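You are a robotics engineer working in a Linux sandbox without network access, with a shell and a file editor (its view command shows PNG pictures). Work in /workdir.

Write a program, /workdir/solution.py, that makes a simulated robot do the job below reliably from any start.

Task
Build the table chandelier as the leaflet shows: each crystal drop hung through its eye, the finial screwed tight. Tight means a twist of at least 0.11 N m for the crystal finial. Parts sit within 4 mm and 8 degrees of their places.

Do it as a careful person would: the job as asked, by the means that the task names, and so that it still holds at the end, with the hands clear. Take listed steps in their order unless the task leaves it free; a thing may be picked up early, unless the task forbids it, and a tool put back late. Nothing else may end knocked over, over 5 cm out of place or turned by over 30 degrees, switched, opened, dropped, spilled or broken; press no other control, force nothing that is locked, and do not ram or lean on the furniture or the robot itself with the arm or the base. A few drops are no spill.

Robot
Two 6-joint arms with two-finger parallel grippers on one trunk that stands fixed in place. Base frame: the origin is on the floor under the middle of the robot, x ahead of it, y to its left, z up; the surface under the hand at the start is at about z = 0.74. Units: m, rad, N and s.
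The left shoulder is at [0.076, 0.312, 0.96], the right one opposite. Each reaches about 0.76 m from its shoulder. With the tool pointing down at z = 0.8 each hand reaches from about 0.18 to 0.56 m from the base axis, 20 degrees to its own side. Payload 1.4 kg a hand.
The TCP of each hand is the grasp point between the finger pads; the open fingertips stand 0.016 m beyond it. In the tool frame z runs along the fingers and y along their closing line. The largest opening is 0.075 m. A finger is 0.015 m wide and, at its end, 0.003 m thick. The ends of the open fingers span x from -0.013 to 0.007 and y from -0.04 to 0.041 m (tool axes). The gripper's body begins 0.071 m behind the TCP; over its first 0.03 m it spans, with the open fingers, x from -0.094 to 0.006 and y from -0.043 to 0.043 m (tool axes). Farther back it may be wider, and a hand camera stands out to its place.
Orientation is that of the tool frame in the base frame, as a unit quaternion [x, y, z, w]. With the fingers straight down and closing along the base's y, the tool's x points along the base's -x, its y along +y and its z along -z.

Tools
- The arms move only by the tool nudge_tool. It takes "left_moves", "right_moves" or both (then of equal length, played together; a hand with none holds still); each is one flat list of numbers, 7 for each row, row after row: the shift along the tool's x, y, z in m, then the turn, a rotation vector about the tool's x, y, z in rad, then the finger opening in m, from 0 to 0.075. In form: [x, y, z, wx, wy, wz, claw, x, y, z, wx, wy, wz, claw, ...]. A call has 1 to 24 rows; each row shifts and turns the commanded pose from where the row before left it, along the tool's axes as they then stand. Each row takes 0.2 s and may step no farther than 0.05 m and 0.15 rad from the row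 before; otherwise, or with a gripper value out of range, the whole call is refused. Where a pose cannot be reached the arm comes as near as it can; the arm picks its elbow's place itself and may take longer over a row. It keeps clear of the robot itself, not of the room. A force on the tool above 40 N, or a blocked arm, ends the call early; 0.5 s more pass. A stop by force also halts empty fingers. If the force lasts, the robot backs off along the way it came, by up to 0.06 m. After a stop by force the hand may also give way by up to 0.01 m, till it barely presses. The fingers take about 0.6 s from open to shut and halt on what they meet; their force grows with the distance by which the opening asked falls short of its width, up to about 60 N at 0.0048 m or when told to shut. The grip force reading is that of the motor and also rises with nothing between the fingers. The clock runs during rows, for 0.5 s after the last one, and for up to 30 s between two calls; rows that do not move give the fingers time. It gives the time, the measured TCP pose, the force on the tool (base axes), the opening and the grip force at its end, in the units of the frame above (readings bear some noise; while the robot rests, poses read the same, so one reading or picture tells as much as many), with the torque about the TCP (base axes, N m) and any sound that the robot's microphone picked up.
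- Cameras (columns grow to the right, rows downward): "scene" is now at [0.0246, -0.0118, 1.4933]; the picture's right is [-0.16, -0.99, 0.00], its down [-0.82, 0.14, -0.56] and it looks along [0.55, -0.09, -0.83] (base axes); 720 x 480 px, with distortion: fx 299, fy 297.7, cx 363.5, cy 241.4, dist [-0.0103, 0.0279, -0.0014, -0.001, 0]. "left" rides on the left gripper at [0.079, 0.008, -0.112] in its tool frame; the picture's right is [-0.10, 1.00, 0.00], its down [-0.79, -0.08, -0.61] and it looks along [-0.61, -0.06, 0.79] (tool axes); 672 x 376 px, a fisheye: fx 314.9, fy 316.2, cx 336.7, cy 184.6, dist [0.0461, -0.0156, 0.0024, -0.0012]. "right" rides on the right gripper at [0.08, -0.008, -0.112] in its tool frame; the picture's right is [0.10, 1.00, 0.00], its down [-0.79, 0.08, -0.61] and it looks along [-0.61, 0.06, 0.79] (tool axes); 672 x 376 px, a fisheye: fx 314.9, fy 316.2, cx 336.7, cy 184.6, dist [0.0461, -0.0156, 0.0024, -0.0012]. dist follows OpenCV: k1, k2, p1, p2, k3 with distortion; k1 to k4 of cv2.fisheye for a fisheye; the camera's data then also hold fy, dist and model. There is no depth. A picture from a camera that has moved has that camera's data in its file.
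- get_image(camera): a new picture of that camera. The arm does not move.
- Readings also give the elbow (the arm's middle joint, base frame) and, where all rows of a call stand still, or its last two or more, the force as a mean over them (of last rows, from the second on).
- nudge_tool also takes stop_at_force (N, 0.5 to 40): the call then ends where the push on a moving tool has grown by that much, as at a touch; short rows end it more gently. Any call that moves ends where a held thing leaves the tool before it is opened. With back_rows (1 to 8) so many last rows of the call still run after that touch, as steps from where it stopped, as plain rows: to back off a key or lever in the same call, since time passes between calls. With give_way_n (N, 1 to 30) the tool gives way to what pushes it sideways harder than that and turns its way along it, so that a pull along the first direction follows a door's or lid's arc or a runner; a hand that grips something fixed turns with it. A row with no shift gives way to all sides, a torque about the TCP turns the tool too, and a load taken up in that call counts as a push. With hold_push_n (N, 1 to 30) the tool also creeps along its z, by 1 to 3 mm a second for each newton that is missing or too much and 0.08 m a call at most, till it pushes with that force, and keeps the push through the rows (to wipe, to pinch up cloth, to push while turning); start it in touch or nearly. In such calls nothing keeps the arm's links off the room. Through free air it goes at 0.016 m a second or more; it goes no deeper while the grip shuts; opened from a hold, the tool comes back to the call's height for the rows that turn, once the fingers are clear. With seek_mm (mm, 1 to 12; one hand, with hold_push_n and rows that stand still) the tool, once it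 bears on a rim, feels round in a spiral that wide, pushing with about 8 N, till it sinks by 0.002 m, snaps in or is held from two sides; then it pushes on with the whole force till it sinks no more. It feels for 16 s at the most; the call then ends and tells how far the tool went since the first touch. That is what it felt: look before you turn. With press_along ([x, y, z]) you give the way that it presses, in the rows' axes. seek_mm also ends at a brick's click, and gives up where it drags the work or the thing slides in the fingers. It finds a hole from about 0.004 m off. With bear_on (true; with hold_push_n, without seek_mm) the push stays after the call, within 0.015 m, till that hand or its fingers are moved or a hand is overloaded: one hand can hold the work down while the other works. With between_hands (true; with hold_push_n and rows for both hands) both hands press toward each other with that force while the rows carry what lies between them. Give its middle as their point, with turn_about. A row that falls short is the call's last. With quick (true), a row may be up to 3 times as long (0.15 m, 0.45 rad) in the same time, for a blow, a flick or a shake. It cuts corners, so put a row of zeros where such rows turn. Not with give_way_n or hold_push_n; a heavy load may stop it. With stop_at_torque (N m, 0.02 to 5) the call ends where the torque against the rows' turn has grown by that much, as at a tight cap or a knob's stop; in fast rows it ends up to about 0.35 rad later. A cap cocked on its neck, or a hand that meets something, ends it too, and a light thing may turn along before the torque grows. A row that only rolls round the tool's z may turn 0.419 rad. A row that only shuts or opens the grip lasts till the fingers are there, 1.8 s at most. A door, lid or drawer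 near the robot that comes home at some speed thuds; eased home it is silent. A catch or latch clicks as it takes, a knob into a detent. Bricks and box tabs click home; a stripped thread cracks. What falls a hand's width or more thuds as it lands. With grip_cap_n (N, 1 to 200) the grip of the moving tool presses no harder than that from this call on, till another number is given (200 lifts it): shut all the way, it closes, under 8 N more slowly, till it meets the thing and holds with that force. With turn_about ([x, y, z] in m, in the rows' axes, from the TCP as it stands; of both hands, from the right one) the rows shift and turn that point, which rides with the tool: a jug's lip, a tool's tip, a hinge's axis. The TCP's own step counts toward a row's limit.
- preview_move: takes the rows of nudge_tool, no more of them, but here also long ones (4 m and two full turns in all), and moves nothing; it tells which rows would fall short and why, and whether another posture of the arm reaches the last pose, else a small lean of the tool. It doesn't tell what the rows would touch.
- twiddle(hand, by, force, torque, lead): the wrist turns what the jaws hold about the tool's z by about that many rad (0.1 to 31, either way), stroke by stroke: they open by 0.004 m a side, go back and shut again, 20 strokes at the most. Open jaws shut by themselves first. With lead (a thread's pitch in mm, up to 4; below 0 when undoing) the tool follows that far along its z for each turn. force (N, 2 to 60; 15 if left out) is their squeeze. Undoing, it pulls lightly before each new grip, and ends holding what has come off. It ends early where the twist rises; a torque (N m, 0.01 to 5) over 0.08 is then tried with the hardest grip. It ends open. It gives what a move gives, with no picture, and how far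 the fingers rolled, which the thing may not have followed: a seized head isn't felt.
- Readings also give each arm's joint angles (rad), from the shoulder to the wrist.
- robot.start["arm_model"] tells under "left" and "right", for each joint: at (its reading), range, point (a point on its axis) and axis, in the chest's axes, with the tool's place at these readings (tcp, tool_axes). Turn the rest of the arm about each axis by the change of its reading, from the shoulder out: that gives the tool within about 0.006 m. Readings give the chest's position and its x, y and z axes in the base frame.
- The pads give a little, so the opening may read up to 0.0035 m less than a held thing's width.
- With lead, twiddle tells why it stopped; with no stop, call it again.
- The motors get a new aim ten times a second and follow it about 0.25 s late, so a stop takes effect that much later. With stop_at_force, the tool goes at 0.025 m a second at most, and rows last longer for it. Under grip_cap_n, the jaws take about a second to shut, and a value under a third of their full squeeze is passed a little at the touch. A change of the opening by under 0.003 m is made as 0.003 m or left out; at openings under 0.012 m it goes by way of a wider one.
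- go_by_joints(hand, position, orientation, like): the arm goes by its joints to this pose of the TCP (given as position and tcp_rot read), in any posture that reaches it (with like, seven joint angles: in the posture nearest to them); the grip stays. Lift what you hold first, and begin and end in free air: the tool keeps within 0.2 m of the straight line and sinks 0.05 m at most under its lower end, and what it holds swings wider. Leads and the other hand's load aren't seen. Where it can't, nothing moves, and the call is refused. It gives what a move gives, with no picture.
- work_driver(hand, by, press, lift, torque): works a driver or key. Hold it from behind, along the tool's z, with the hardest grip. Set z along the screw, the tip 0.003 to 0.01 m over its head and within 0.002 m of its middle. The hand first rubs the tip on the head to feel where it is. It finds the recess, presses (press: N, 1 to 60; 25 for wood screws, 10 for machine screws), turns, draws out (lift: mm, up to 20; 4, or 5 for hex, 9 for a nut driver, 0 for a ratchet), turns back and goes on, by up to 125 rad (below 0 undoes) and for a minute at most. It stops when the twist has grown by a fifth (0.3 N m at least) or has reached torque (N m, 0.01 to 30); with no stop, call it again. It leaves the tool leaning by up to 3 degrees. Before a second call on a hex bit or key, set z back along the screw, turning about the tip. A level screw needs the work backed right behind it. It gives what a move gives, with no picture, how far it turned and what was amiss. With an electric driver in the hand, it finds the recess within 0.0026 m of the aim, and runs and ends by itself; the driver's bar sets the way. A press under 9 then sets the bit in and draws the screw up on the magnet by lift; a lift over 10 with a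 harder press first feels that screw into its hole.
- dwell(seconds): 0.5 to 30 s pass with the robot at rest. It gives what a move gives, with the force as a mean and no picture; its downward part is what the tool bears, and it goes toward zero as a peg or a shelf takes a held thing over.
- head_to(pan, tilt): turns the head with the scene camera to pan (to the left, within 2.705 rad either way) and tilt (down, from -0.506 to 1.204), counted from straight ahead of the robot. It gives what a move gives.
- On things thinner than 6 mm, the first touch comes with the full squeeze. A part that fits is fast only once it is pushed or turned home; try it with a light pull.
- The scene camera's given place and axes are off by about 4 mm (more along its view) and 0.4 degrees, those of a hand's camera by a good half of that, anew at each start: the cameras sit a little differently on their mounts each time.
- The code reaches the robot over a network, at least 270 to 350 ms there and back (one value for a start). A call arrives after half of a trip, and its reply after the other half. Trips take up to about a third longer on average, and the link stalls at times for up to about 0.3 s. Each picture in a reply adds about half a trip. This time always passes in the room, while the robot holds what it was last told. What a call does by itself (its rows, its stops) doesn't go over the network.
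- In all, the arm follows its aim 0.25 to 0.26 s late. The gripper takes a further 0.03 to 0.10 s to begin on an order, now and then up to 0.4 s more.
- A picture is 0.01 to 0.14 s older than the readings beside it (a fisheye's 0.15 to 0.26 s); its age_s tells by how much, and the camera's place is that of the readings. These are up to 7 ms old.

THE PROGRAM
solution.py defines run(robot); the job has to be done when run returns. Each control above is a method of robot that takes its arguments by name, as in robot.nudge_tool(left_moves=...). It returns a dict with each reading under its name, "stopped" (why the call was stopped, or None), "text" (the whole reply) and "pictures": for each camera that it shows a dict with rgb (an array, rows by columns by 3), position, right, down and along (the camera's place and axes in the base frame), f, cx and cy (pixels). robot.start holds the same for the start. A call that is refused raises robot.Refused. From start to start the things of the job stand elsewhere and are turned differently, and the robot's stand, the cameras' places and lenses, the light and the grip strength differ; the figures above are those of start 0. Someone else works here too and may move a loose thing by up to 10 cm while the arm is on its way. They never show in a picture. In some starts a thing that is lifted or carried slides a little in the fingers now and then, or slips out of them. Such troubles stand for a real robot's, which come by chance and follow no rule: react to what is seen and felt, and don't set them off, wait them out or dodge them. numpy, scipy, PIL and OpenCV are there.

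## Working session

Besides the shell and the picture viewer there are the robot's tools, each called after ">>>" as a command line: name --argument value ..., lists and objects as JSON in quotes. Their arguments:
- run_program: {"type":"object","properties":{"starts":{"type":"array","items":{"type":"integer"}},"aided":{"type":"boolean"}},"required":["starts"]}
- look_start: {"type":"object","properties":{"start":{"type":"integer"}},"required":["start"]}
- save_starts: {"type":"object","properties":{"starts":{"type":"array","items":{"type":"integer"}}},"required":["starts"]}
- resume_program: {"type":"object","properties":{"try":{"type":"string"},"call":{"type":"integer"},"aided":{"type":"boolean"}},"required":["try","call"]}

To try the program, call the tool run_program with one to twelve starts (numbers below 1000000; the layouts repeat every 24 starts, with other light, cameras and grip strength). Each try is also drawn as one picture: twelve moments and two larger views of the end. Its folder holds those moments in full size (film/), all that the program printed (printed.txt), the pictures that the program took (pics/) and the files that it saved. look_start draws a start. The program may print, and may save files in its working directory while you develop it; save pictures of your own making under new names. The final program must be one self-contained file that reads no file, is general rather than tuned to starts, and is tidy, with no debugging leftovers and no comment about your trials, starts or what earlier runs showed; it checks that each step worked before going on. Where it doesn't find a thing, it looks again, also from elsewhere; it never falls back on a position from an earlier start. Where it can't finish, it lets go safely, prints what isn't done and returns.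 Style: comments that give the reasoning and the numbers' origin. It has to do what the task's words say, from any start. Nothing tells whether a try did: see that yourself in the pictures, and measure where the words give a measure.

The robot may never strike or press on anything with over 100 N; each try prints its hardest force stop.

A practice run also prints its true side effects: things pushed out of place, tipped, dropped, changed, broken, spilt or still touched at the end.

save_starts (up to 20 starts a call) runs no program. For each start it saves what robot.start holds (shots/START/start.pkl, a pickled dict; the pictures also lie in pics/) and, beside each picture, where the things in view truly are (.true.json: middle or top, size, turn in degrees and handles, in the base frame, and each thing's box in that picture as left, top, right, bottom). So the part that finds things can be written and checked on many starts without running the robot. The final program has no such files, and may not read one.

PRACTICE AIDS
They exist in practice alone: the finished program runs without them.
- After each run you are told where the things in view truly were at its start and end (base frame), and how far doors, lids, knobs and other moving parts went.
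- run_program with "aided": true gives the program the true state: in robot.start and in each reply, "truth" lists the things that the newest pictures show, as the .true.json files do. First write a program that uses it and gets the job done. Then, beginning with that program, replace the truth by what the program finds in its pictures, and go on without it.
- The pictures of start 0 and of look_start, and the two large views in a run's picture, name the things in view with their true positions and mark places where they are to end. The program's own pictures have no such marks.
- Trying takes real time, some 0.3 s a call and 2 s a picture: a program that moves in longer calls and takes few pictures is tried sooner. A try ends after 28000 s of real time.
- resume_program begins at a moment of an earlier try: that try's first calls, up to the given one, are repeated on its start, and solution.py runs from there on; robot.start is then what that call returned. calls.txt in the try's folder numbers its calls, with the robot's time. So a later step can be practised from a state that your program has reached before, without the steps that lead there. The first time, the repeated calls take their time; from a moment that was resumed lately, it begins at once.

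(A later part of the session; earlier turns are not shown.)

```bash
cd /workdir && cat src/30_vision.py src/40_belief.py
```

```text
# ---------------------------------------------------------------------------
# Seeing: a thing's outline is drawn from its parts, looked for in the picture
# over a grid of poses, and then fitted to the picture's edges.
# ---------------------------------------------------------------------------

# The colour measure that falls across the outline of each stuff, going outward.
# Outlines of other stuffs are sought as any edge of colour or brightness.
ANY, YELLOW, MAGENTA = range(3)
SHOWS_IN = {"gold": YELLOW, "wood": YELLOW, "pink": MAGENTA, "purple": MAGENTA}


def sample(image, pixels):
    """Interpolated values at an (n, m, 2) array of pixels; 0 outside the image."""
    return cv2.remap(image, pixels.astype(np.float32), None, cv2.INTER_LINEAR)


class Picture:
    def __init__(self, data, camera=None):
        self.focal = np.array([data["f"], data["fy"]])
        self.centre = np.array([data["cx"], data["cy"]])
        self.dist, self.fisheye = data["dist"], data["model"] == "fisheye"
        self.camera = camera if camera is not None else pose(
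            data["position"], Rotation.from_matrix(np.c_[data["right"], data["down"], data["along"]]).as_matrix())
        self.rgb = data["rgb"].astype(np.float32)
        red, green, blue = cv2.split(self.rgb)
        # Colour measures are taken relative to the brightness, so that shade and
        # gleam change them little; the 70 keeps dark places from counting too much.
        light = ((red + green + blue) / 3 + 70) * 0.75
        self.measures = {ANY: 0.6 * np.log(self.rgb + 25),
                         YELLOW: ((red + green) / 2 - blue) / light,
                         MAGENTA: 1.5 * ((red + blue) / 2 - green) / light}
        self.clear = np.zeros(red.shape, np.uint8)      # 1 where the gripper hides nothing
        self.clear[4:-4, 4:-4] = 1
        self.fields = {}

    @property
    def eye(self):
        return self.camera[:3, 3]

    def project(self, points):
        x, y, z = np.moveaxis((points - self.eye) @ self.camera[:3, :3], -1, 0)
        k = self.dist
        if self.fisheye:
            r = np.hypot(x, y) + 1e-9
            a = np.arctan2(r, z)
            s = a * a
            gain = a * (1 + s * (k[0] + s * (k[1] + s * (k[2] + s * k[3])))) / r
            x, y = x * gain, y * gain
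        else:
            x, y = np.clip([x, y] / np.maximum(z, 1e-3), -2, 2)
            s = x * x + y * y
            gain = 1 + s * (k[0] + s * (k[1] + s * k[4]))
            x, y = (x * gain + 2 * k[2] * x * y + k[3] * (s + 2 * x * x),
                    y * gain + 2 * k[3] * x * y + k[2] * (s + 2 * y * y))
        return np.stack([x, y], -1) * self.focal + self.centre

    def across(self, points, outward):
        """Pixels of outline points, the outward direction there, and pixels per metre along it."""
        pixels = self.project(points)
        step = (self.project(points + 1e-4 * outward) - pixels) / 1e-4
        return pixels, unit(step), norm(step)

    def look_up(self, image, pixels):
        column, row = np.moveaxis(np.rint(pixels).astype(np.intp), -1, 0)
        return image[np.clip(row, 0, image.shape[0] - 1), np.clip(column, 0, image.shape[1] - 1)]

    def hide(self, parts, T, margin=3):
        cover = np.zeros_like(self.clear)
        for part in parts:
            paint(cover, [self.project(silhouette(part, T, self)[0])], 1)
        self.clear[cv2.dilate(cover, np.ones((2 * margin + 1,) * 2, np.uint8)) > 0] = 0
        self.fields = {}

    def field(self, measure, blur):
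        """The edges' directions as complex numbers of size up to 1, so that a faint
        edge counts nearly as much as a strong one. Edges that may go either way
        have their angle doubled: clutter then adds up to nothing for them too."""
        if (measure, blur) not in self.fields:
            smooth = cv2.GaussianBlur(self.measures[measure], (0, 0), max(0.7, 0.6 * blur))
            slope = -(cv2.Sobel(smooth, -1, 1, 0) + 1j * cv2.Sobel(smooth, -1, 0, 1)) / 8
            if measure == ANY:
                field = (slope ** 2).sum(2) / ((np.abs(slope) ** 2).sum(2) + (0.02 / blur) ** 2)
            else:
                field = slope / np.hypot(np.abs(slope), 0.08 / blur)
            field = field * self.clear
            self.fields[measure, blur] = cv2.GaussianBlur(field.real, (0, 0), 0.4 * blur) \
                + 1j * cv2.GaussianBlur(field.imag, (0, 0), 0.4 * blur)
        return self.fields[measure, blur]


def paint(image, loops, value):
    cv2.fillPoly(image, [np.rint(8 * loop).astype(np.int32) for loop in loops if len(loop)], value, shift=3)


def silhouette(part, T, picture, spacing=3.0):
    """Points round a part's outline, `spacing` pixels apart, and the outward directions."""
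    points = carry(T @ part.at, part.points) - picture.eye
    middle = points.mean(0)
    flat = points @ turn_between(Z, middle)
    hull = cv2.convexHull((flat[:, :2] / np.maximum(flat[:, 2:], 1e-3)).astype(np.float32), returnPoints=False).ravel()
    loop = points[np.r_[hull, hull[0]]]
    along = np.r_[0, np.cumsum(norm(np.diff(unit(loop), axis=0)))]
    count = max(8, int(along[-1] * picture.focal[0] / spacing))
    where = np.interp((np.arange(count) + 0.5) * along[-1] / count, along, np.arange(len(loop)))
    first = np.minimum(where.astype(int), len(hull) - 1)
    side = loop[first + 1] - loop[first]
    points = loop[first] + (where - first)[:, None] * side
    outward = unit(np.cross(points, side))
    return points + picture.eye, outward * -np.sign(outward @ middle)[:, None]


def opening_outline(part, T, picture, spacing=3.0):
    """The same for what is seen through a ring: the near half of its hole's upper
    edge and the far half of its lower edge, as far as neither hides the other."""
    T = T @ part.at
    eye, height = carry(inverse(T), picture.eye), 2 * part.half[2] - 0.7 * MM      # the hole is chamfered
    overlap = height * norm(eye[:2]) / max(eye[2], 1e-6) / (2 * part.hole)
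    if overlap > 0.7:
        return np.empty((0, 3)), np.empty((0, 3))
    count = max(3, int(2 * np.arccos(overlap) * part.hole * picture.focal[0] / norm(eye) / spacing))
    arc = radial(np.arctan2(eye[1], eye[0]) + np.arccos(overlap) * np.linspace(-1, 1, count + 2)[1:-1])
    points = np.vstack([part.hole * arc + height * Z, -part.hole * arc])
    inward = unit(np.cross(points - eye, np.cross(Z, points)))
    inward *= -np.sign(np.sum(inward[:, :2] * points[:, :2], 1))[:, None]
    return carry(T, points), inward @ T[:3, :3].T


class Outline:
    """The stretches of a thing's outline that should show in a picture, in the
    thing's frame. All parts, with those of `others` (pairs of parts and pose),
    are painted from far to near; a stretch counts where nothing covers it and
    what lies behind it is of another colour."""

    def __init__(self, picture, parts, T, others=(), spacing=3.0):
        drawn = [(part, T, True) for part in parts]
        drawn += [(part, where, False) for more, where in others for part in more]
        # Along a ray, what is nearer the camera's height is nearer the camera.
        ways = np.array([carry(where @ part.at, part.middle) for part, where, _ in drawn]) - picture.eye
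        drawn = [drawn[k] for k in np.argsort(-np.abs(ways[:, 2]) - 0.1 * norm(ways))]
        layers, stuffs, found = np.zeros(picture.clear.shape, np.int16), [""], []
        for part, where, own in drawn:
            loops = [silhouette(part, where, picture, spacing)]
            if part.hole:
                loops.append(opening_outline(part, where, picture, spacing))
            if part.stuff != "glass" or part.trust:
                paint(layers, [picture.project(points) for points, _ in loops], len(stuffs))
            if own and part.trust:
                found += [np.c_[points, outward, np.tile([len(stuffs), SHOWS_IN.get(part.stuff, ANY), part.trust],
                                                         (len(points), 1))] for points, outward in loops]
            stuffs.append(str(SHOWS_IN.get(part.stuff, part.stuff)))
        found, stuffs = np.vstack(found), np.array(stuffs)
        layer = found[:, 6].astype(int)
        pixels, normals, _ = picture.across(found[:, :3], found[:, 3:6])
        inside, outside = (picture.look_up(layers, pixels + step * normals) for step in (-1.5, 2.0))
        found = found[(inside <= layer) & (outside <= layer) & ((stuffs[outside] != stuffs[layer]) | (outside == layer))]
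        self.points, self.outward = carry(inverse(T), found[:, :3]), found[:, 3:6] @ T[:3, :3]
        self.measure, self.trust = found[:, 7].astype(int), found[:, 8]

    def at(self, T):
        return carry(T, self.points), self.outward @ T[:3, :3].T

    def scores(self, picture, T, shifts, blur, most=120):
        """How well the picture's edges bear the outline out (1: fully) for each shift."""
        points, outward = self.at(T)
        chosen = np.unique(np.linspace(0, len(points) - 1, min(most, len(points))).astype(int))
        total = np.zeros(len(shifts))
        for measure in np.unique(self.measure[chosen]):
            some = chosen[self.measure[chosen] == measure]
            pixels, normals, _ = picture.across(points[some] + shifts[:, None], outward[some])
            direction = (normals[..., 0] - 1j * normals[..., 1]) ** (2 if measure == ANY else 1)
            total += (picture.look_up(picture.field(measure, blur), pixels) * direction).real.sum(1)
        return total / max(len(chosen), 1)

    def edges(self, picture, T, reach):
        """For each point: how many pixels outward the best edge within `reach` lies, its
        strength, how the point's pixel goes with a change of pose, and whether it's in view."""
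        points, outward = self.at(T)
        pixels, normals, scale = picture.across(points, outward)
        steps = np.arange(-reach - 1.5, reach + 1.6, 0.5)
        lines = pixels[:, None] + steps[:, None] * normals[:, None]
        falls = np.zeros((len(points), len(steps) - 4))
        for measure in np.unique(self.measure):
            values = sample(picture.measures[measure], lines[self.measure == measure])
            fall = values[:, :-4] - values[:, 4:]
            falls[self.measure == measure] = norm(fall) if measure == ANY else fall
        steps = steps[3:-3]
        before, here, after = falls[:, :-2], falls[:, 1:-1], falls[:, 2:]
        peaks = np.where((here >= before) & (here > after), here, 0)
        best = np.arange(len(points)), np.argmax(peaks * np.exp(-0.4 * (steps / reach) ** 2), 1)
        fine = 0.25 * (before - after)[best] / np.minimum((before - 2 * here + after)[best], -1e-6)
        offsets = steps[best[1]] + np.clip(fine, -0.25, 0.25)
        in_view = picture.look_up(picture.clear, pixels) > 0
        slopes = scale[:, None] * np.c_[outward, np.cross(points - T[:3, 3], outward)]
        return offsets, np.maximum(peaks[best], 0), slopes, in_view


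class Fit:
    """The pose that best agrees with the picture's edges and with what was known
    before (`expected`, with covariance `doubt`), begun from `start`.
    `share` is the part of the outline in view that has an edge within a pixel."""

    def __init__(self, picture, parts, expected, doubt, start=None, others=(), reaches=(4, 2.5, 1.5, 1.5)):
        self.pose, self.doubt = expected if start is None else start, doubt
        self.share = self.count = self.in_view = 0
        # A seventh unknown: blur makes all of an outline look up to half a pixel fatter or thinner.
        known = np.zeros((7, 7))
        known[:6, :6], known[6, 6] = np.linalg.inv(doubt), 1 / 0.4 ** 2
        for round_, reach in enumerate(reaches):
            if round_ < 2:
                self.outline = Outline(picture, parts, self.pose, others)
            if len(self.outline.points) < 6:
                return
            offsets, strength, slopes, in_view = self.outline.edges(picture, self.pose, reach)
            slopes = np.c_[slopes, np.ones(len(slopes))]
            sure = in_view * self.outline.trust * np.clip(strength / 0.15, 0, 1) ** 2
            # An edge is good to a third of a pixel; neighbours err alike, so that all
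            # together count as no more than some thirty independent ones.
            sure = sure / 0.33 ** 2 / max(3, sure.sum() / 30)
            off = np.r_[change_between(expected, self.pose), 0]
            change = np.zeros(7)
            for width in np.geomspace(reach, 0.35 * reach, 4):
                weights = sure / (1 + ((offsets - slopes @ change) / width) ** 2) ** 2
                normal = known + slopes.T @ (weights[:, None] * slopes)
                change = np.linalg.solve(normal, slopes.T @ (weights * offsets) - known @ off)
            self.pose, self.doubt = changed(self.pose, change[:6]), np.linalg.inv(normal)[:6, :6]
        agreed = in_view & (strength > 0.05) & (np.abs(offsets - slopes @ change) < 1)
        self.count, self.in_view = agreed.sum(), in_view.sum()
        self.share = self.count / max(self.in_view, 1)


def grid(reach, step):
    """Level shifts, `step` apart, within `reach` (one number, or one for x and one for y)."""
    xs, ys = (step * np.arange(-int(r / step), int(r / step) + 1) for r in np.broadcast_to(reach, 2))
    return np.stack(np.meshgrid(xs, ys, [0.0]), -1).reshape(-1, 3)


def search(picture, parts, poses, shifts, step, keep=1, apart=0.02):
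    """The best of all `poses` moved by all `shifts` (which lie `step` apart), as a list
    of up to `keep` pairs of score and pose, no two nearer than `apart`."""
    blur = max(1.0, round(1.4 * step * picture.focal[0] / norm(poses[0][:3, 3] - picture.eye)) / 2)
    scores = np.array([Outline(picture, parts, T).scores(picture, T, shifts, blur) for T in poses])
    which, scores, best = scores.argmax(0), scores.max(0), []
    while len(best) < keep and scores.max() > 0:
        k = scores.argmax()
        best.append((scores[k], shifted(poses[which[k]], shifts[k])))
        scores[norm(shifts - shifts[k]) < apart] = 0
    return best


def locate(picture, parts, expected, doubt, others=()):
    """Fit a thing that is known roughly. Where the doubt spans more pixels than
    a fit pulls in, it is first searched for across the view, at several
    distances and turns, and the best three finds are fitted."""
    way = expected[:3, 3] - picture.eye
    axes = turn_between(Z, way)
    sideways, upways, depth = np.sqrt(np.diag(axes.T @ doubt[:3, :3] @ axes))
    step = 2.5 * norm(way) / picture.focal[0]
    size = max(norm(carry(part.at, part.middle)[:2]) for part in parts)
    swing = np.sqrt(doubt[5, 5]) * size
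    if max(sideways, upways, swing) < step / 2:
        return Fit(picture, parts, expected, doubt, others=others)
    depths = grid([min(1.5 * depth, 0.03), 0], 0.05 * norm(way))[:, 0]
    yaws = grid([2.5 * swing, 0], 1.5 * step)[:, 0] / max(size, step)
    shifts = grid(np.minimum(3.5 * np.array([sideways, upways]), 0.06), step) @ axes.T
    finds = [find for d in depths for yaw in yaws for find in
             search(picture, parts, [changed(expected, np.r_[d * unit(way), yaw * Z])], shifts, step)]
    finds = sorted(finds, key=lambda find: -find[0])[:3] or [(0, expected)]
    return max((Fit(picture, parts, expected, doubt, start, others, (6, 4, 2.5, 1.5, 1.5)) for _, start in finds),
               key=lambda fit: fit.count * fit.share)


def spread(shift, turn_):
    """A covariance from the standard deviations of a shift (mm) and a turn (degrees)."""
    return np.diag(np.r_[np.broadcast_to(shift, 3) * MM, np.broadcast_to(turn_, 3) * DEG] ** 2)


# ---------------------------------------------------------------------------
# Knowing where things are. The arms' readings are off by millimetres and
# degrees, so one Kalman filter estimates each arm's errors together with the
# things' poses, and every picture improves both.
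# ---------------------------------------------------------------------------

class Belief:
    def __init__(self):
        self.values, self.doubt = np.zeros(0), np.zeros((0, 0))

    def add(self, deviations, values=0.0):
        """New unknowns with these standard deviations; returns their indices."""
        known, count = len(self.values), len(deviations)
        self.values = np.r_[self.values, np.broadcast_to(values, count)]
        self.doubt = np.pad(self.doubt, (0, count))
        self.doubt[known:, known:] = np.diag(np.square(deviations))
        return np.arange(known, known + count)

    def fade(self, indices, kept, doubt):
        """Keep only a share of these unknowns, and add new doubt about them."""
        self.values[indices] *= kept
        self.doubt[indices] *= kept
        self.doubt[:, indices] *= kept
        self.doubt[np.ix_(indices, indices)] += doubt

    def measure(self, slopes, surprise, deviation):
        """Take in that `slopes @ values` was found `surprise` larger than believed."""
        shared = self.doubt @ slopes
        gain = shared / (slopes @ shared + deviation ** 2)
        self.values += gain * surprise
        self.doubt -= np.outer(gain, shared)


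class ArmModel:
    """Where an arm's tool and camera truly are at given readings. A joint's true
    angle is its reading, plus an offset, plus sag under the arm's weight, less
    its backlash in the direction it last went, plus a remainder that is only
    valid near the present posture."""

    DRIFT = 0.0015      # rad: the size of that remainder
    STEP = 0.0006       # rad: readings come in steps of 0.1 degrees

    def __init__(self, name, start, belief):
        self.name, self.belief = name, belief
        self.linkage = Linkage(start["arm_model"][name], np.array(start["chest position"]))
        self.side = 1 if name == "left" else -1
        # The camera's nominal place and axes on the gripper, from the robot's description.
        self.nominal_mount = pose(mm(79.5, 7.9 * self.side, -112), Rotation.from_euler(
            "ZYZ", [180 + 5.6 * self.side, 37.73, -90], degrees=True).as_matrix())
        self.offset = belief.add([0.02, 0.02, 0.02, 0.05, 0.04, 0.05])
        self.sag = belief.add([1e-5, 0.0015, 0.002, 0.008, 0.01, 1e-5], [0, 0.0008, 0.0008, 0.004, 0, 0])
        self.backlash = belief.add(np.full(6, 0.0008), [0.0017, 0.0015, 0.0005, 0.0007, 0.001, 0.0011])
        self.remainder = belief.add(np.full(6, self.DRIFT))
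        self.mount_error = belief.add(np.r_[mm(2, 2, 3), np.full(3, 0.25 * DEG)])
        self.base_error = belief.add(np.r_[mm(12, 6, 6), 0.005, 0.007, 1e-5])
        self.q = self.linkage.angles(start[name + "_joint angles"])
        self.last_way = np.zeros(6)     # -1 to 1: where each joint stands within its backlash

    def moved_to(self, q):
        self.last_way = self.way_after(self.last_way, q - self.q)
        kept = np.exp(-norm(q - self.q) / 0.6)
        self.belief.fade(self.remainder, kept, (1 - kept ** 2) * self.DRIFT ** 2 * np.eye(6))
        self.q = q

    @staticmethod
    def way_after(way, step):
        return np.clip(way + step / 0.003, -1, 1)

    def errors(self, q, way):
        v = self.belief.values
        return v[self.offset] + v[self.sag] * self.linkage.weight_torques(q) - v[self.backlash] * way + v[self.remainder]

    def solve(self, T):
        """True joint angles for a true tool pose, and the room that the readings then have."""
        q, room = self.linkage.solve(inverse(self.stand) @ T)
        read = q - self.belief.values[self.offset]
        return q, min(room, (read - self.linkage.limits[:, 0]).min(), (self.linkage.limits[:, 1] - read).min())

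    def frames(self):
        T, points, axes = self.linkage.forward(self.q + self.errors(self.q, self.last_way))
        stand = self.stand
        return stand @ T, carry(stand, points), axes @ stand[:3, :3].T

    @property
    def stand(self):
        """How the whole arm stands off its nominal place."""
        return changed(pose(self.linkage.base), self.belief.values[self.base_error]) @ pose(-self.linkage.base)

    @property
    def tool(self):
        return self.frames()[0]

    @property
    def mount(self):
        error = self.belief.values[self.mount_error]
        return self.nominal_mount @ pose(error[:3], turn(error[3:]))

    @property
    def camera(self):
        return self.tool @ self.mount

    def slopes(self, place, of_arm=True):
        """How a frame at `place` that rides on the camera changes with each unknown."""
        T, points, axes = self.frames()
        camera = T @ self.mount
        slopes, R = np.zeros((6, len(self.belief.values))), camera[:3, :3]
        slopes[:, self.mount_error] = np.block([[R, np.cross(R.T, place - camera[:3, 3]).T], [0 * R, R]])
        if of_arm:
            joints = np.c_[np.cross(axes, place - points), axes].T
            slopes[:, self.offset] = slopes[:, self.remainder] = joints
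            slopes[:, self.sag] = joints * self.linkage.weight_torques(self.q)
            slopes[:, self.backlash] = -joints * self.last_way
            slopes[:, self.base_error] = np.eye(6)
            slopes[:3, self.base_error[3:]] = np.cross(np.eye(3), place - points[0]).T
        return slopes


class Thing:
    """A rigid thing whose pose is among the belief's unknowns."""

    def __init__(self, name, parts, belief, symmetry=2 * np.pi, hold=None):
        self.name, self.parts, self.belief, self.hold = name, parts, belief, hold
        self.symmetry = symmetry        # the turn after which it looks the same; 0 if it is round
        self.guess, self.error = np.eye(4), belief.add(np.full(6, 0.01))
        self.lost = True                # it has to be looked for; until then it keeps its last pose
        self.base = None                # the thing that it rests on and moves with
        self.seat = None                # once it is built in: its proper pose in that one's frame

    @property
    def pose(self):
        return changed(self.guess, self.belief.values[self.error])

    @property
    def place(self):
        return self.pose[:3, 3]

    @property
    def lies(self):
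        return tilt_of(self.pose) > 30 * DEG

    @property
    def root(self):
        return self if self.base is None else self.base.root

    @property
    def home(self):
        """Its pose if it, and all below it, stood in the middle of their play."""
        return self.pose if self.seat is None else self.base.home @ self.seat

    def put(self, T, doubt, base=None):
        """Believe it to be at T; on a base it shares that one's doubt besides."""
        self.guess, self.base, self.lost = T, base, False
        self.belief.fade(self.error, 0.0, doubt)
        if base is not None:
            link, known = self.follows(base), self.belief.doubt
            shared = link @ known[base.error]
            known[self.error] += shared
            known[:, self.error] += shared.T
            known[np.ix_(self.error, self.error)] += shared[:, base.error] @ link.T

    def follows(self, base):
        """How its pose changes with that of a base that carries it."""
        return np.block([[np.eye(3), np.cross(np.eye(3), self.place - base.place).T], [np.zeros((3, 3)), np.eye(3)]])

    def shake(self, doubt, riders=()):
        """It may have been moved this much, and its riders with it."""
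        things = [self, *riders]
        links = np.vstack([thing.follows(self) for thing in things])
        self.belief.fade(np.concatenate([thing.error for thing in things]), 1.0, links @ doubt @ links.T)


class Sighting:
    """What the belief expects of a thing in an arm's picture, and the way to
    take in what was found there."""

    def __init__(self, arm, thing):
        self.arm, self.thing = arm, thing
        self.expected = self.seen_pose()
        slopes = -arm.slopes(self.expected[:3, 3], of_arm=thing is not None)
        if thing is not None:
            slopes[:, thing.error] = np.eye(6)
        self.shared = arm.belief.doubt @ slopes.T
        self.explained = slopes @ self.shared
        joints = slopes[:, arm.offset]
        self.doubt = self.explained + arm.STEP ** 2 * joints @ joints.T + spread(0.1, 0.03)

    def seen_pose(self):
        """With no thing, the sighting is of the arm's own fingers."""
        return self.arm.tool if self.thing is None else self.thing.pose

    def take_in(self, fit):
        belief, weight = self.arm.belief, np.linalg.inv(self.doubt)
        gain = self.shared @ weight
        aim = changed(self.expected, self.explained @ weight @ change_between(self.expected, fit.pose))
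        aim = inverse(self.arm.camera) @ aim
        for _ in range(3):      # the first corrections are too large for one linear step
            belief.values += gain @ change_between(self.seen_pose(), self.arm.camera @ aim)
        belief.doubt -= gain @ (self.doubt - fit.doubt) @ gain.T
        belief.doubt = (belief.doubt + belief.doubt.T) / 2
```

```bash
cd /workdir && cat src/50_hand.py
```

```text
# ---------------------------------------------------------------------------
# Moving an arm. Its joints are soft and stick, so each is led by as much as its
# friction holds it back, and the readings at the end of each move teach how
# much that is.
# ---------------------------------------------------------------------------

class Trouble(Exception):
    """A step did not go as planned."""


class NoWay(Trouble):
    """A move was not made, as it is out of reach or would hit something."""


class Lost(Trouble):
    def __init__(self, thing):
        super().__init__(f"the {thing.name} is not where it was believed to be")
        self.thing = thing


def surface(parts, spacing):
    """Points all over these parts, about `spacing` apart, their corners included."""
    corners, found = [], []
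    for part in parts:
        points = carry(part.at, part.points)
        (corners if len(points) <= 8 else found).append(points)
        for a, b, c in points[ConvexHull(points).simplices]:
            steps = np.linspace(0, 1, int(2 * max(norm(b - a), norm(c - a)) / spacing) + 2)
            u, v = (w[np.add.outer(steps, steps) < 1.0001] for w in np.meshgrid(steps, steps))
            found.append(a + np.outer(u, b - a) + np.outer(v, c - a))
    found = np.vstack(found)
    return np.vstack([*corners, found[np.unique(np.floor(found / spacing), axis=0, return_index=True)[1]]])


def eased(path, lengths, per_row):
    """Rows along a path of joint angles, starting and ending slowly, at most `per_row` of its length each."""
    along = np.r_[0, np.cumsum(lengths)]
    times = np.linspace(0, 1, max(2, int(np.ceil(1.5 * along[-1] / per_row))) + 1)
    return np.transpose([np.interp(along[-1] * times ** 2 * (3 - 2 * times), along, joint) for joint in path.T])


class Hold:
    """How a thing is gripped: the point of it that comes between the pads, how far that lies beyond the TCP
    along the fingers, its width, the room left on either side before closing, the squeeze and its weight in N."""

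    def __init__(self, height, beyond, width, margin, force, weight):
        self.height, self.beyond, self.width, self.force, self.weight = height, beyond, width, force, weight
        self.opening = width + 2 * margin

    def grip(self, pitch):
        """The tool's pose in the thing's frame."""
        return pose(self.height * Z, attitude(0, pitch)) @ pose(-self.beyond * Z)

    def fits(self, opening):
        """The pads give by up to 3.5 mm."""
        return -4 * MM < opening - self.width < 2.5 * MM


STEM_HOLD = Hold(0.145, 3 * MM, STEM_SIDE, 8 * MM, 200, 7.2)
LARGE_STAR_HOLD = Hold(14 * MM, 10 * MM, 2 * HUB_RADIUS, 7 * MM, 35, 0.95)
SMALL_STAR_HOLD = Hold(14 * MM, 10 * MM, 2 * HUB_RADIUS, 7 * MM, 35, 0.5)
SPACER_HOLD = Hold(3 * MM, 7 * MM, 2 * SPACER_RADIUS, 7 * MM, 25, 0.45)
FINIAL_HOLD = Hold(0, 7 * MM, 2 * FINIAL_RADIUS, 8 * MM, 25, 0.4)
BEAD_HOLD = Hold(0, 11 * MM, 2 * BEAD_RADIUS, 6 * MM, 45, 0.15)      # firmly, or the bead rolls between the pads


class Load:
    """What a hand holds: a thing and its riders, and its pose in the tool's frame."""

    def __init__(self, things, parts, grip):
        self.things, self.thing, self.parts, self.grip = things, things[0], parts, grip
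        self.weight = sum(thing.hold.weight for thing in things)
        self.taken = grip       # as it was gripped, or last found to have slid to
        self.points = surface(parts, 6 * MM)


class Drive(Belief):
    """By how much each joint's command has to lead it, in rad: a bias, its friction
    in the way it goes, and the sag under a load. The first values were measured."""

    STIFFNESS = np.array([80, 80, 80, 10, 10, 10])      # N m a rad
    SAG = np.array([0, 0.5, 0.6, 0, 7, 0]) * 1e-3       # rad for each N m of the arm's own weight
    BINDING = np.array([0, 1.6, 1.1, 4, 0, 0]) * 1e-3   # rad more of friction for each N m that a joint bears

    def __init__(self, linkage):
        super().__init__()
        self.linkage = linkage
        self.bias = self.add(np.full(6, 0.0015))
        self.friction = self.add(np.full(6, 0.0015), np.array([5.5, 8.5, 6.2, 8, 10, 8.5]) * 1e-3)
        self.weight = self.add([0.0])

    def bear(self, newtons):
        self.fade(self.weight, 0.0, [[(0.1 * newtons) ** 2]])
        self.values[self.weight] = newtons

    def jacobian(self, q):
        T, points, axes = self.linkage.forward(q)
        return np.c_[np.cross(axes, T[:3, 3] - points), axes].T

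    def scatter(self, q):
        """Each move misses by 0.7 mm at the tool and 0.0015 rad in each joint. These are the joints' shares of it."""
        return np.c_[0.7 * MM * np.linalg.inv(self.jacobian(q))[:, :3], 0.0015 * np.eye(6)]

    def slopes(self, q, way):
        return np.c_[np.eye(6), np.diag(way), self.jacobian(q)[2] / self.STIFFNESS]

    def lead(self, q, way):
        own, slopes = self.linkage.weight_torques(q), self.slopes(q, way)
        borne = own + self.values[self.weight] * slopes[:, -1] * self.STIFFNESS
        return slopes @ self.values - self.SAG * own + self.BINDING * np.abs(borne) * way

    def learn(self, q, way, short, moved, last_step):
        """A joint that stayed put tells something only if it was led enough to move; one that came in fast, little."""
        self.fade(self.bias, 1.0, 0.0002 ** 2 * np.eye(6))
        before, deviations = self.values.copy(), np.hypot(norm(self.scatter(q)), 0.1 * last_step)
        for k, slopes in enumerate(self.slopes(q, way)):
            if way[k] and (moved[k] or short[k] * way[k] > 0):
                self.measure(slopes, np.clip(short[k], -0.02, 0.02) - slopes @ (self.values - before), deviations[k])


class Hand(ArmModel):
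    OPEN = 0.075
    ROWS = 24               # at most, in one call
    LAG = np.array([0, 0, 0, 0.7, 0.7, 0.6])     # rows by which the wrist's joints trail the others
    FINGER_POINTS = surface(gripper_parts(0, 1)[-3:], 6 * MM)
    BODY_POINTS = surface(gripper_parts(0, 1)[:2] + CAMERA_PARTS + [FINGER_RACKS], 9 * MM)

    def __init__(self, name, robot, belief):
        super().__init__(name, robot.start, belief)
        self.robot, self.load, self.drive = robot, None, Drive(self.linkage)
        self.reply = robot.start
        self.command = self.read_pose()
        self.claw = self.OPEN
        self.calibrated = False
        self.safe_height = 0.0      # while it works in a tight place: how far it has to rise to be free

    @property
    def opening(self):
        return self.reply[self.name + "_gripper_width"]

    @property
    def true_q(self):
        return self.q + self.errors(self.q, self.last_way)

    @property
    def held(self):
        """The pose of its load."""
        return self.tool @ self.load.grip

    def bearing(self, place):
        """The direction in which the arm points to reach a place."""
        return np.arctan2(*(place - self.linkage.base)[1::-1])

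    def read_pose(self):
        return pose(self.reply[self.name + "_position"], Rotation.from_quat(self.reply[self.name + "_tcp_rot"]).as_matrix())

    def read(self, reply, by_way_of=()):
        """Take in a reply. The readings planned on the way tell which way each joint last went."""
        self.reply = reply
        q = self.linkage.angles(reply[self.name + "_joint angles"])
        for k, planned in enumerate(by_way_of):
            self.moved_to(planned + (q - by_way_of[-1]) * k / len(by_way_of))
        self.moved_to(q)

    def anchor(self):
        """Rows are steps from the commanded pose, which no reading tells. Where it
        is in doubt, it is set anew to where the hand stands."""
        self.command = self.read_pose()
        self.read(self.robot.go_by_joints(hand=self.name, position=self.command[:3, 3].tolist(),
                                          orientation=Rotation.from_matrix(self.command[:3, :3]).as_quat().tolist(),
                                          like=self.reply[self.name + "_joint angles"]))

    def send(self, commands, by_way_of=(), **options):
        """Command these poses, one a row. The robot rounds rows to four decimals, so the same is done here."""
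        rows = []
        for T in commands:
            before, change = self.command, change_between(self.command, T)
            count = int(max(norm(change[:3]) / 0.048, norm(change[3:]) / 0.145)) + 1
            for k in range(1, count + 1):
                step = change_between(np.eye(4), inverse(self.command) @ changed(before, change * k / count)).round(4)
                self.command = self.command @ changed(np.eye(4), step)
                rows.append([*step, self.claw])
        for first in range(0, len(rows), self.ROWS):
            moves = np.ravel(rows[first:first + self.ROWS]).tolist()
            reply = self.robot.nudge_tool(**{self.name + "_moves": moves}, **options)
            if reply["stopped"] or "out of reach" in reply["text"]:
                self.read(reply)
                raise Trouble(f"the {self.name} arm was stopped: {reply['stopped'] or 'out of reach'}")
        self.read(reply, by_way_of)

    def follow(self, path, learn=True):
        """Go through these true joint angles, one a row, the first being the present ones."""
        path, start = np.vstack([path, path[-1], path[-1]]), self.q
        lash, way, readings, commands = self.last_way, np.zeros(6), [], []
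        idle = np.ptp(path, axis=0) < self.STEP
        for before, q, after in zip(np.vstack([path[0], path]), path, path[1:]):
            # The slack is taken up a row ahead, and a joint that stops stays led the way it went.
            step = np.where(idle, 0, after - q)
            way = np.where(np.abs(step) > 5e-5, np.sign(step), way)
            lash = np.where(way == 0, lash, way)
            readings.append(np.where(idle, self.q, q - self.errors(q, lash)))
            commands.append(readings[-1] + self.drive.lead(q, way) + self.LAG * (after - before) / 2)
        # The last row lets up, so that nothing creeps on while a picture is taken.
        commands += [commands[-1], readings[-1] + self.drive.lead(path[-1], 0 * way)]
        self.send([self.linkage.forward(q)[0] for q in commands], readings)
        if learn:
            self.drive.learn(self.q, way, readings[-1] - self.q, np.abs(self.q - start) > 0.002, path[-3] - path[-4])

    def rest(self):
        """Stop pressing on anything: aim at where the hand stands."""
        self.send([self.linkage.forward(self.q + self.drive.lead(self.q, np.zeros(6)))[0]])

    def lengths(self, path):
        """Of a path's steps, as the way of the tool plus 0.2 m for each rad that it turns."""
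        poses = [self.linkage.forward(q)[0] for q in path]
        changes = np.array([change_between(a, b) for a, b in zip(poses, poses[1:])])
        return np.hypot(norm(changes[:, :3]), 0.2 * norm(changes[:, 3:])) + 1e-9

    def run(self, path, speed, learn=True):
        """Along a dense path of true joint angles, at up to `speed` m a second."""
        lengths = self.lengths(path)
        # A way too long for one call is gone in pieces that each start and end slowly.
        pieces = int(1.5 * lengths.sum() / (0.2 * speed) / (self.ROWS - 6)) + 1
        ends = np.searchsorted(np.cumsum(lengths), np.arange(1, pieces) * lengths.sum() / pieces) + 1
        for first, last in zip([0, *ends], [*ends, len(lengths)]):
            self.follow(eased(path[first:last + 1], lengths[first:last], 0.2 * speed), learn)

    def line(self, start, end):
        """True joint angles along the straight way between two tool poses, or None if out of reach."""
        change = change_between(start, end)
        count = int(max(norm(change[:3]) / (8 * MM), norm(change[3:]) / 0.05)) + 2
        solved = [self.solve(changed(start, change * share)) for share in np.linspace(0, 1, count)]
        if min(room for _, room in solved[1:]) > 0.02:
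            return np.array([q for q, _ in solved])

    def slide(self, T, speed=0.06, learn=True):
        """Go straight to a true pose."""
        path = self.line(self.tool, T)
        if path is None:
            raise NoWay(f"a pose is out of the {self.name} arm's reach")
        self.run(path, speed, learn)

    def miss(self, T, point):
        """The shift that takes a point of the tool to where it would be at pose T, and
        the turn that is missing, as the shift which it causes 25 mm away."""
        tool = self.tool
        return np.r_[carry(T, point) - carry(tool, point), 0.025 * change_between(tool, T)[3:]]

    def off(self, T, point=(0, 0, 0)):
        return norm(self.miss(T, point))

    def settle(self, T, within=0.8 * MM, point=(0, 0, 0), upright=1.0, tries=6):
        """Correct what a move has missed. Each joint that moves adds its own scatter, so only
        those are moved that are worth it. `upright` is how much an error in height counts."""
        weights = np.array([1, 1, upright, 1, 1, 1])
        for _ in range(tries):
            miss = weights * self.miss(T, point)
            if norm(miss) <= within:
                return
            if norm(miss) > 6 * MM:
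                self.slide(T)
                continue
            tool, points, axes = self.frames()
            effects = weights * np.c_[np.cross(axes, carry(tool, point) - points), 0.025 * axes]
            options, scatter = [], self.drive.scatter(self.q)
            for chosen in np.array(list(product((0, 1), repeat=6))[1:]):
                some = chosen[:, None] * effects
                steps = np.linalg.solve(some @ some.T + 1e-4 * np.eye(6), some @ miss)
                options.append((norm(miss - steps @ some) ** 2 + np.sum((some.T @ scatter) ** 2), steps))
            left, steps = min(options, key=lambda option: option[0])
            if left > 0.8 * miss @ miss:
                return
            self.follow([self.true_q, self.true_q + steps])

    def set_claw(self, opening, force=None):
        self.claw = opening
        self.send([self.command] * (3 if force else 1), **({"grip_cap_n": force} if force else {}))

    def hull(self, opening, with_load=True):
        """Points on the gripper and its load in the tool's frame, and how much room each needs beyond the rest."""
        finger = self.FINGER_POINTS + opening / 2 * Y
        points = [finger, finger * [1, -1, 1], self.BODY_POINTS * [1, self.side, 1]]
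        if self.load and with_load:
            points.append(carry(self.load.grip, self.load.points))
        extra = [np.clip(-0.08 * some[:, 2] - 1 * MM, 0, 8 * MM) * (k < 3) for k, some in enumerate(points)]
        return np.vstack(points), np.concatenate(extra)

    def links(self):
        """The whole arm as an obstacle to the other one: parts in the base frame."""
        T, points, _ = self.frames()
        parts = [part.moved(T) for part in gripper_parts(self.opening, self.side) + CAMERA_PARTS]
        return parts + [block("dark", mm(-45, 45), mm(-45, 45), (-0.03, norm(b - a) + 0.03), pose(a, turn_between(Z, b - a)))
                        for a, b in zip(points[1:4], points[2:5])]
```

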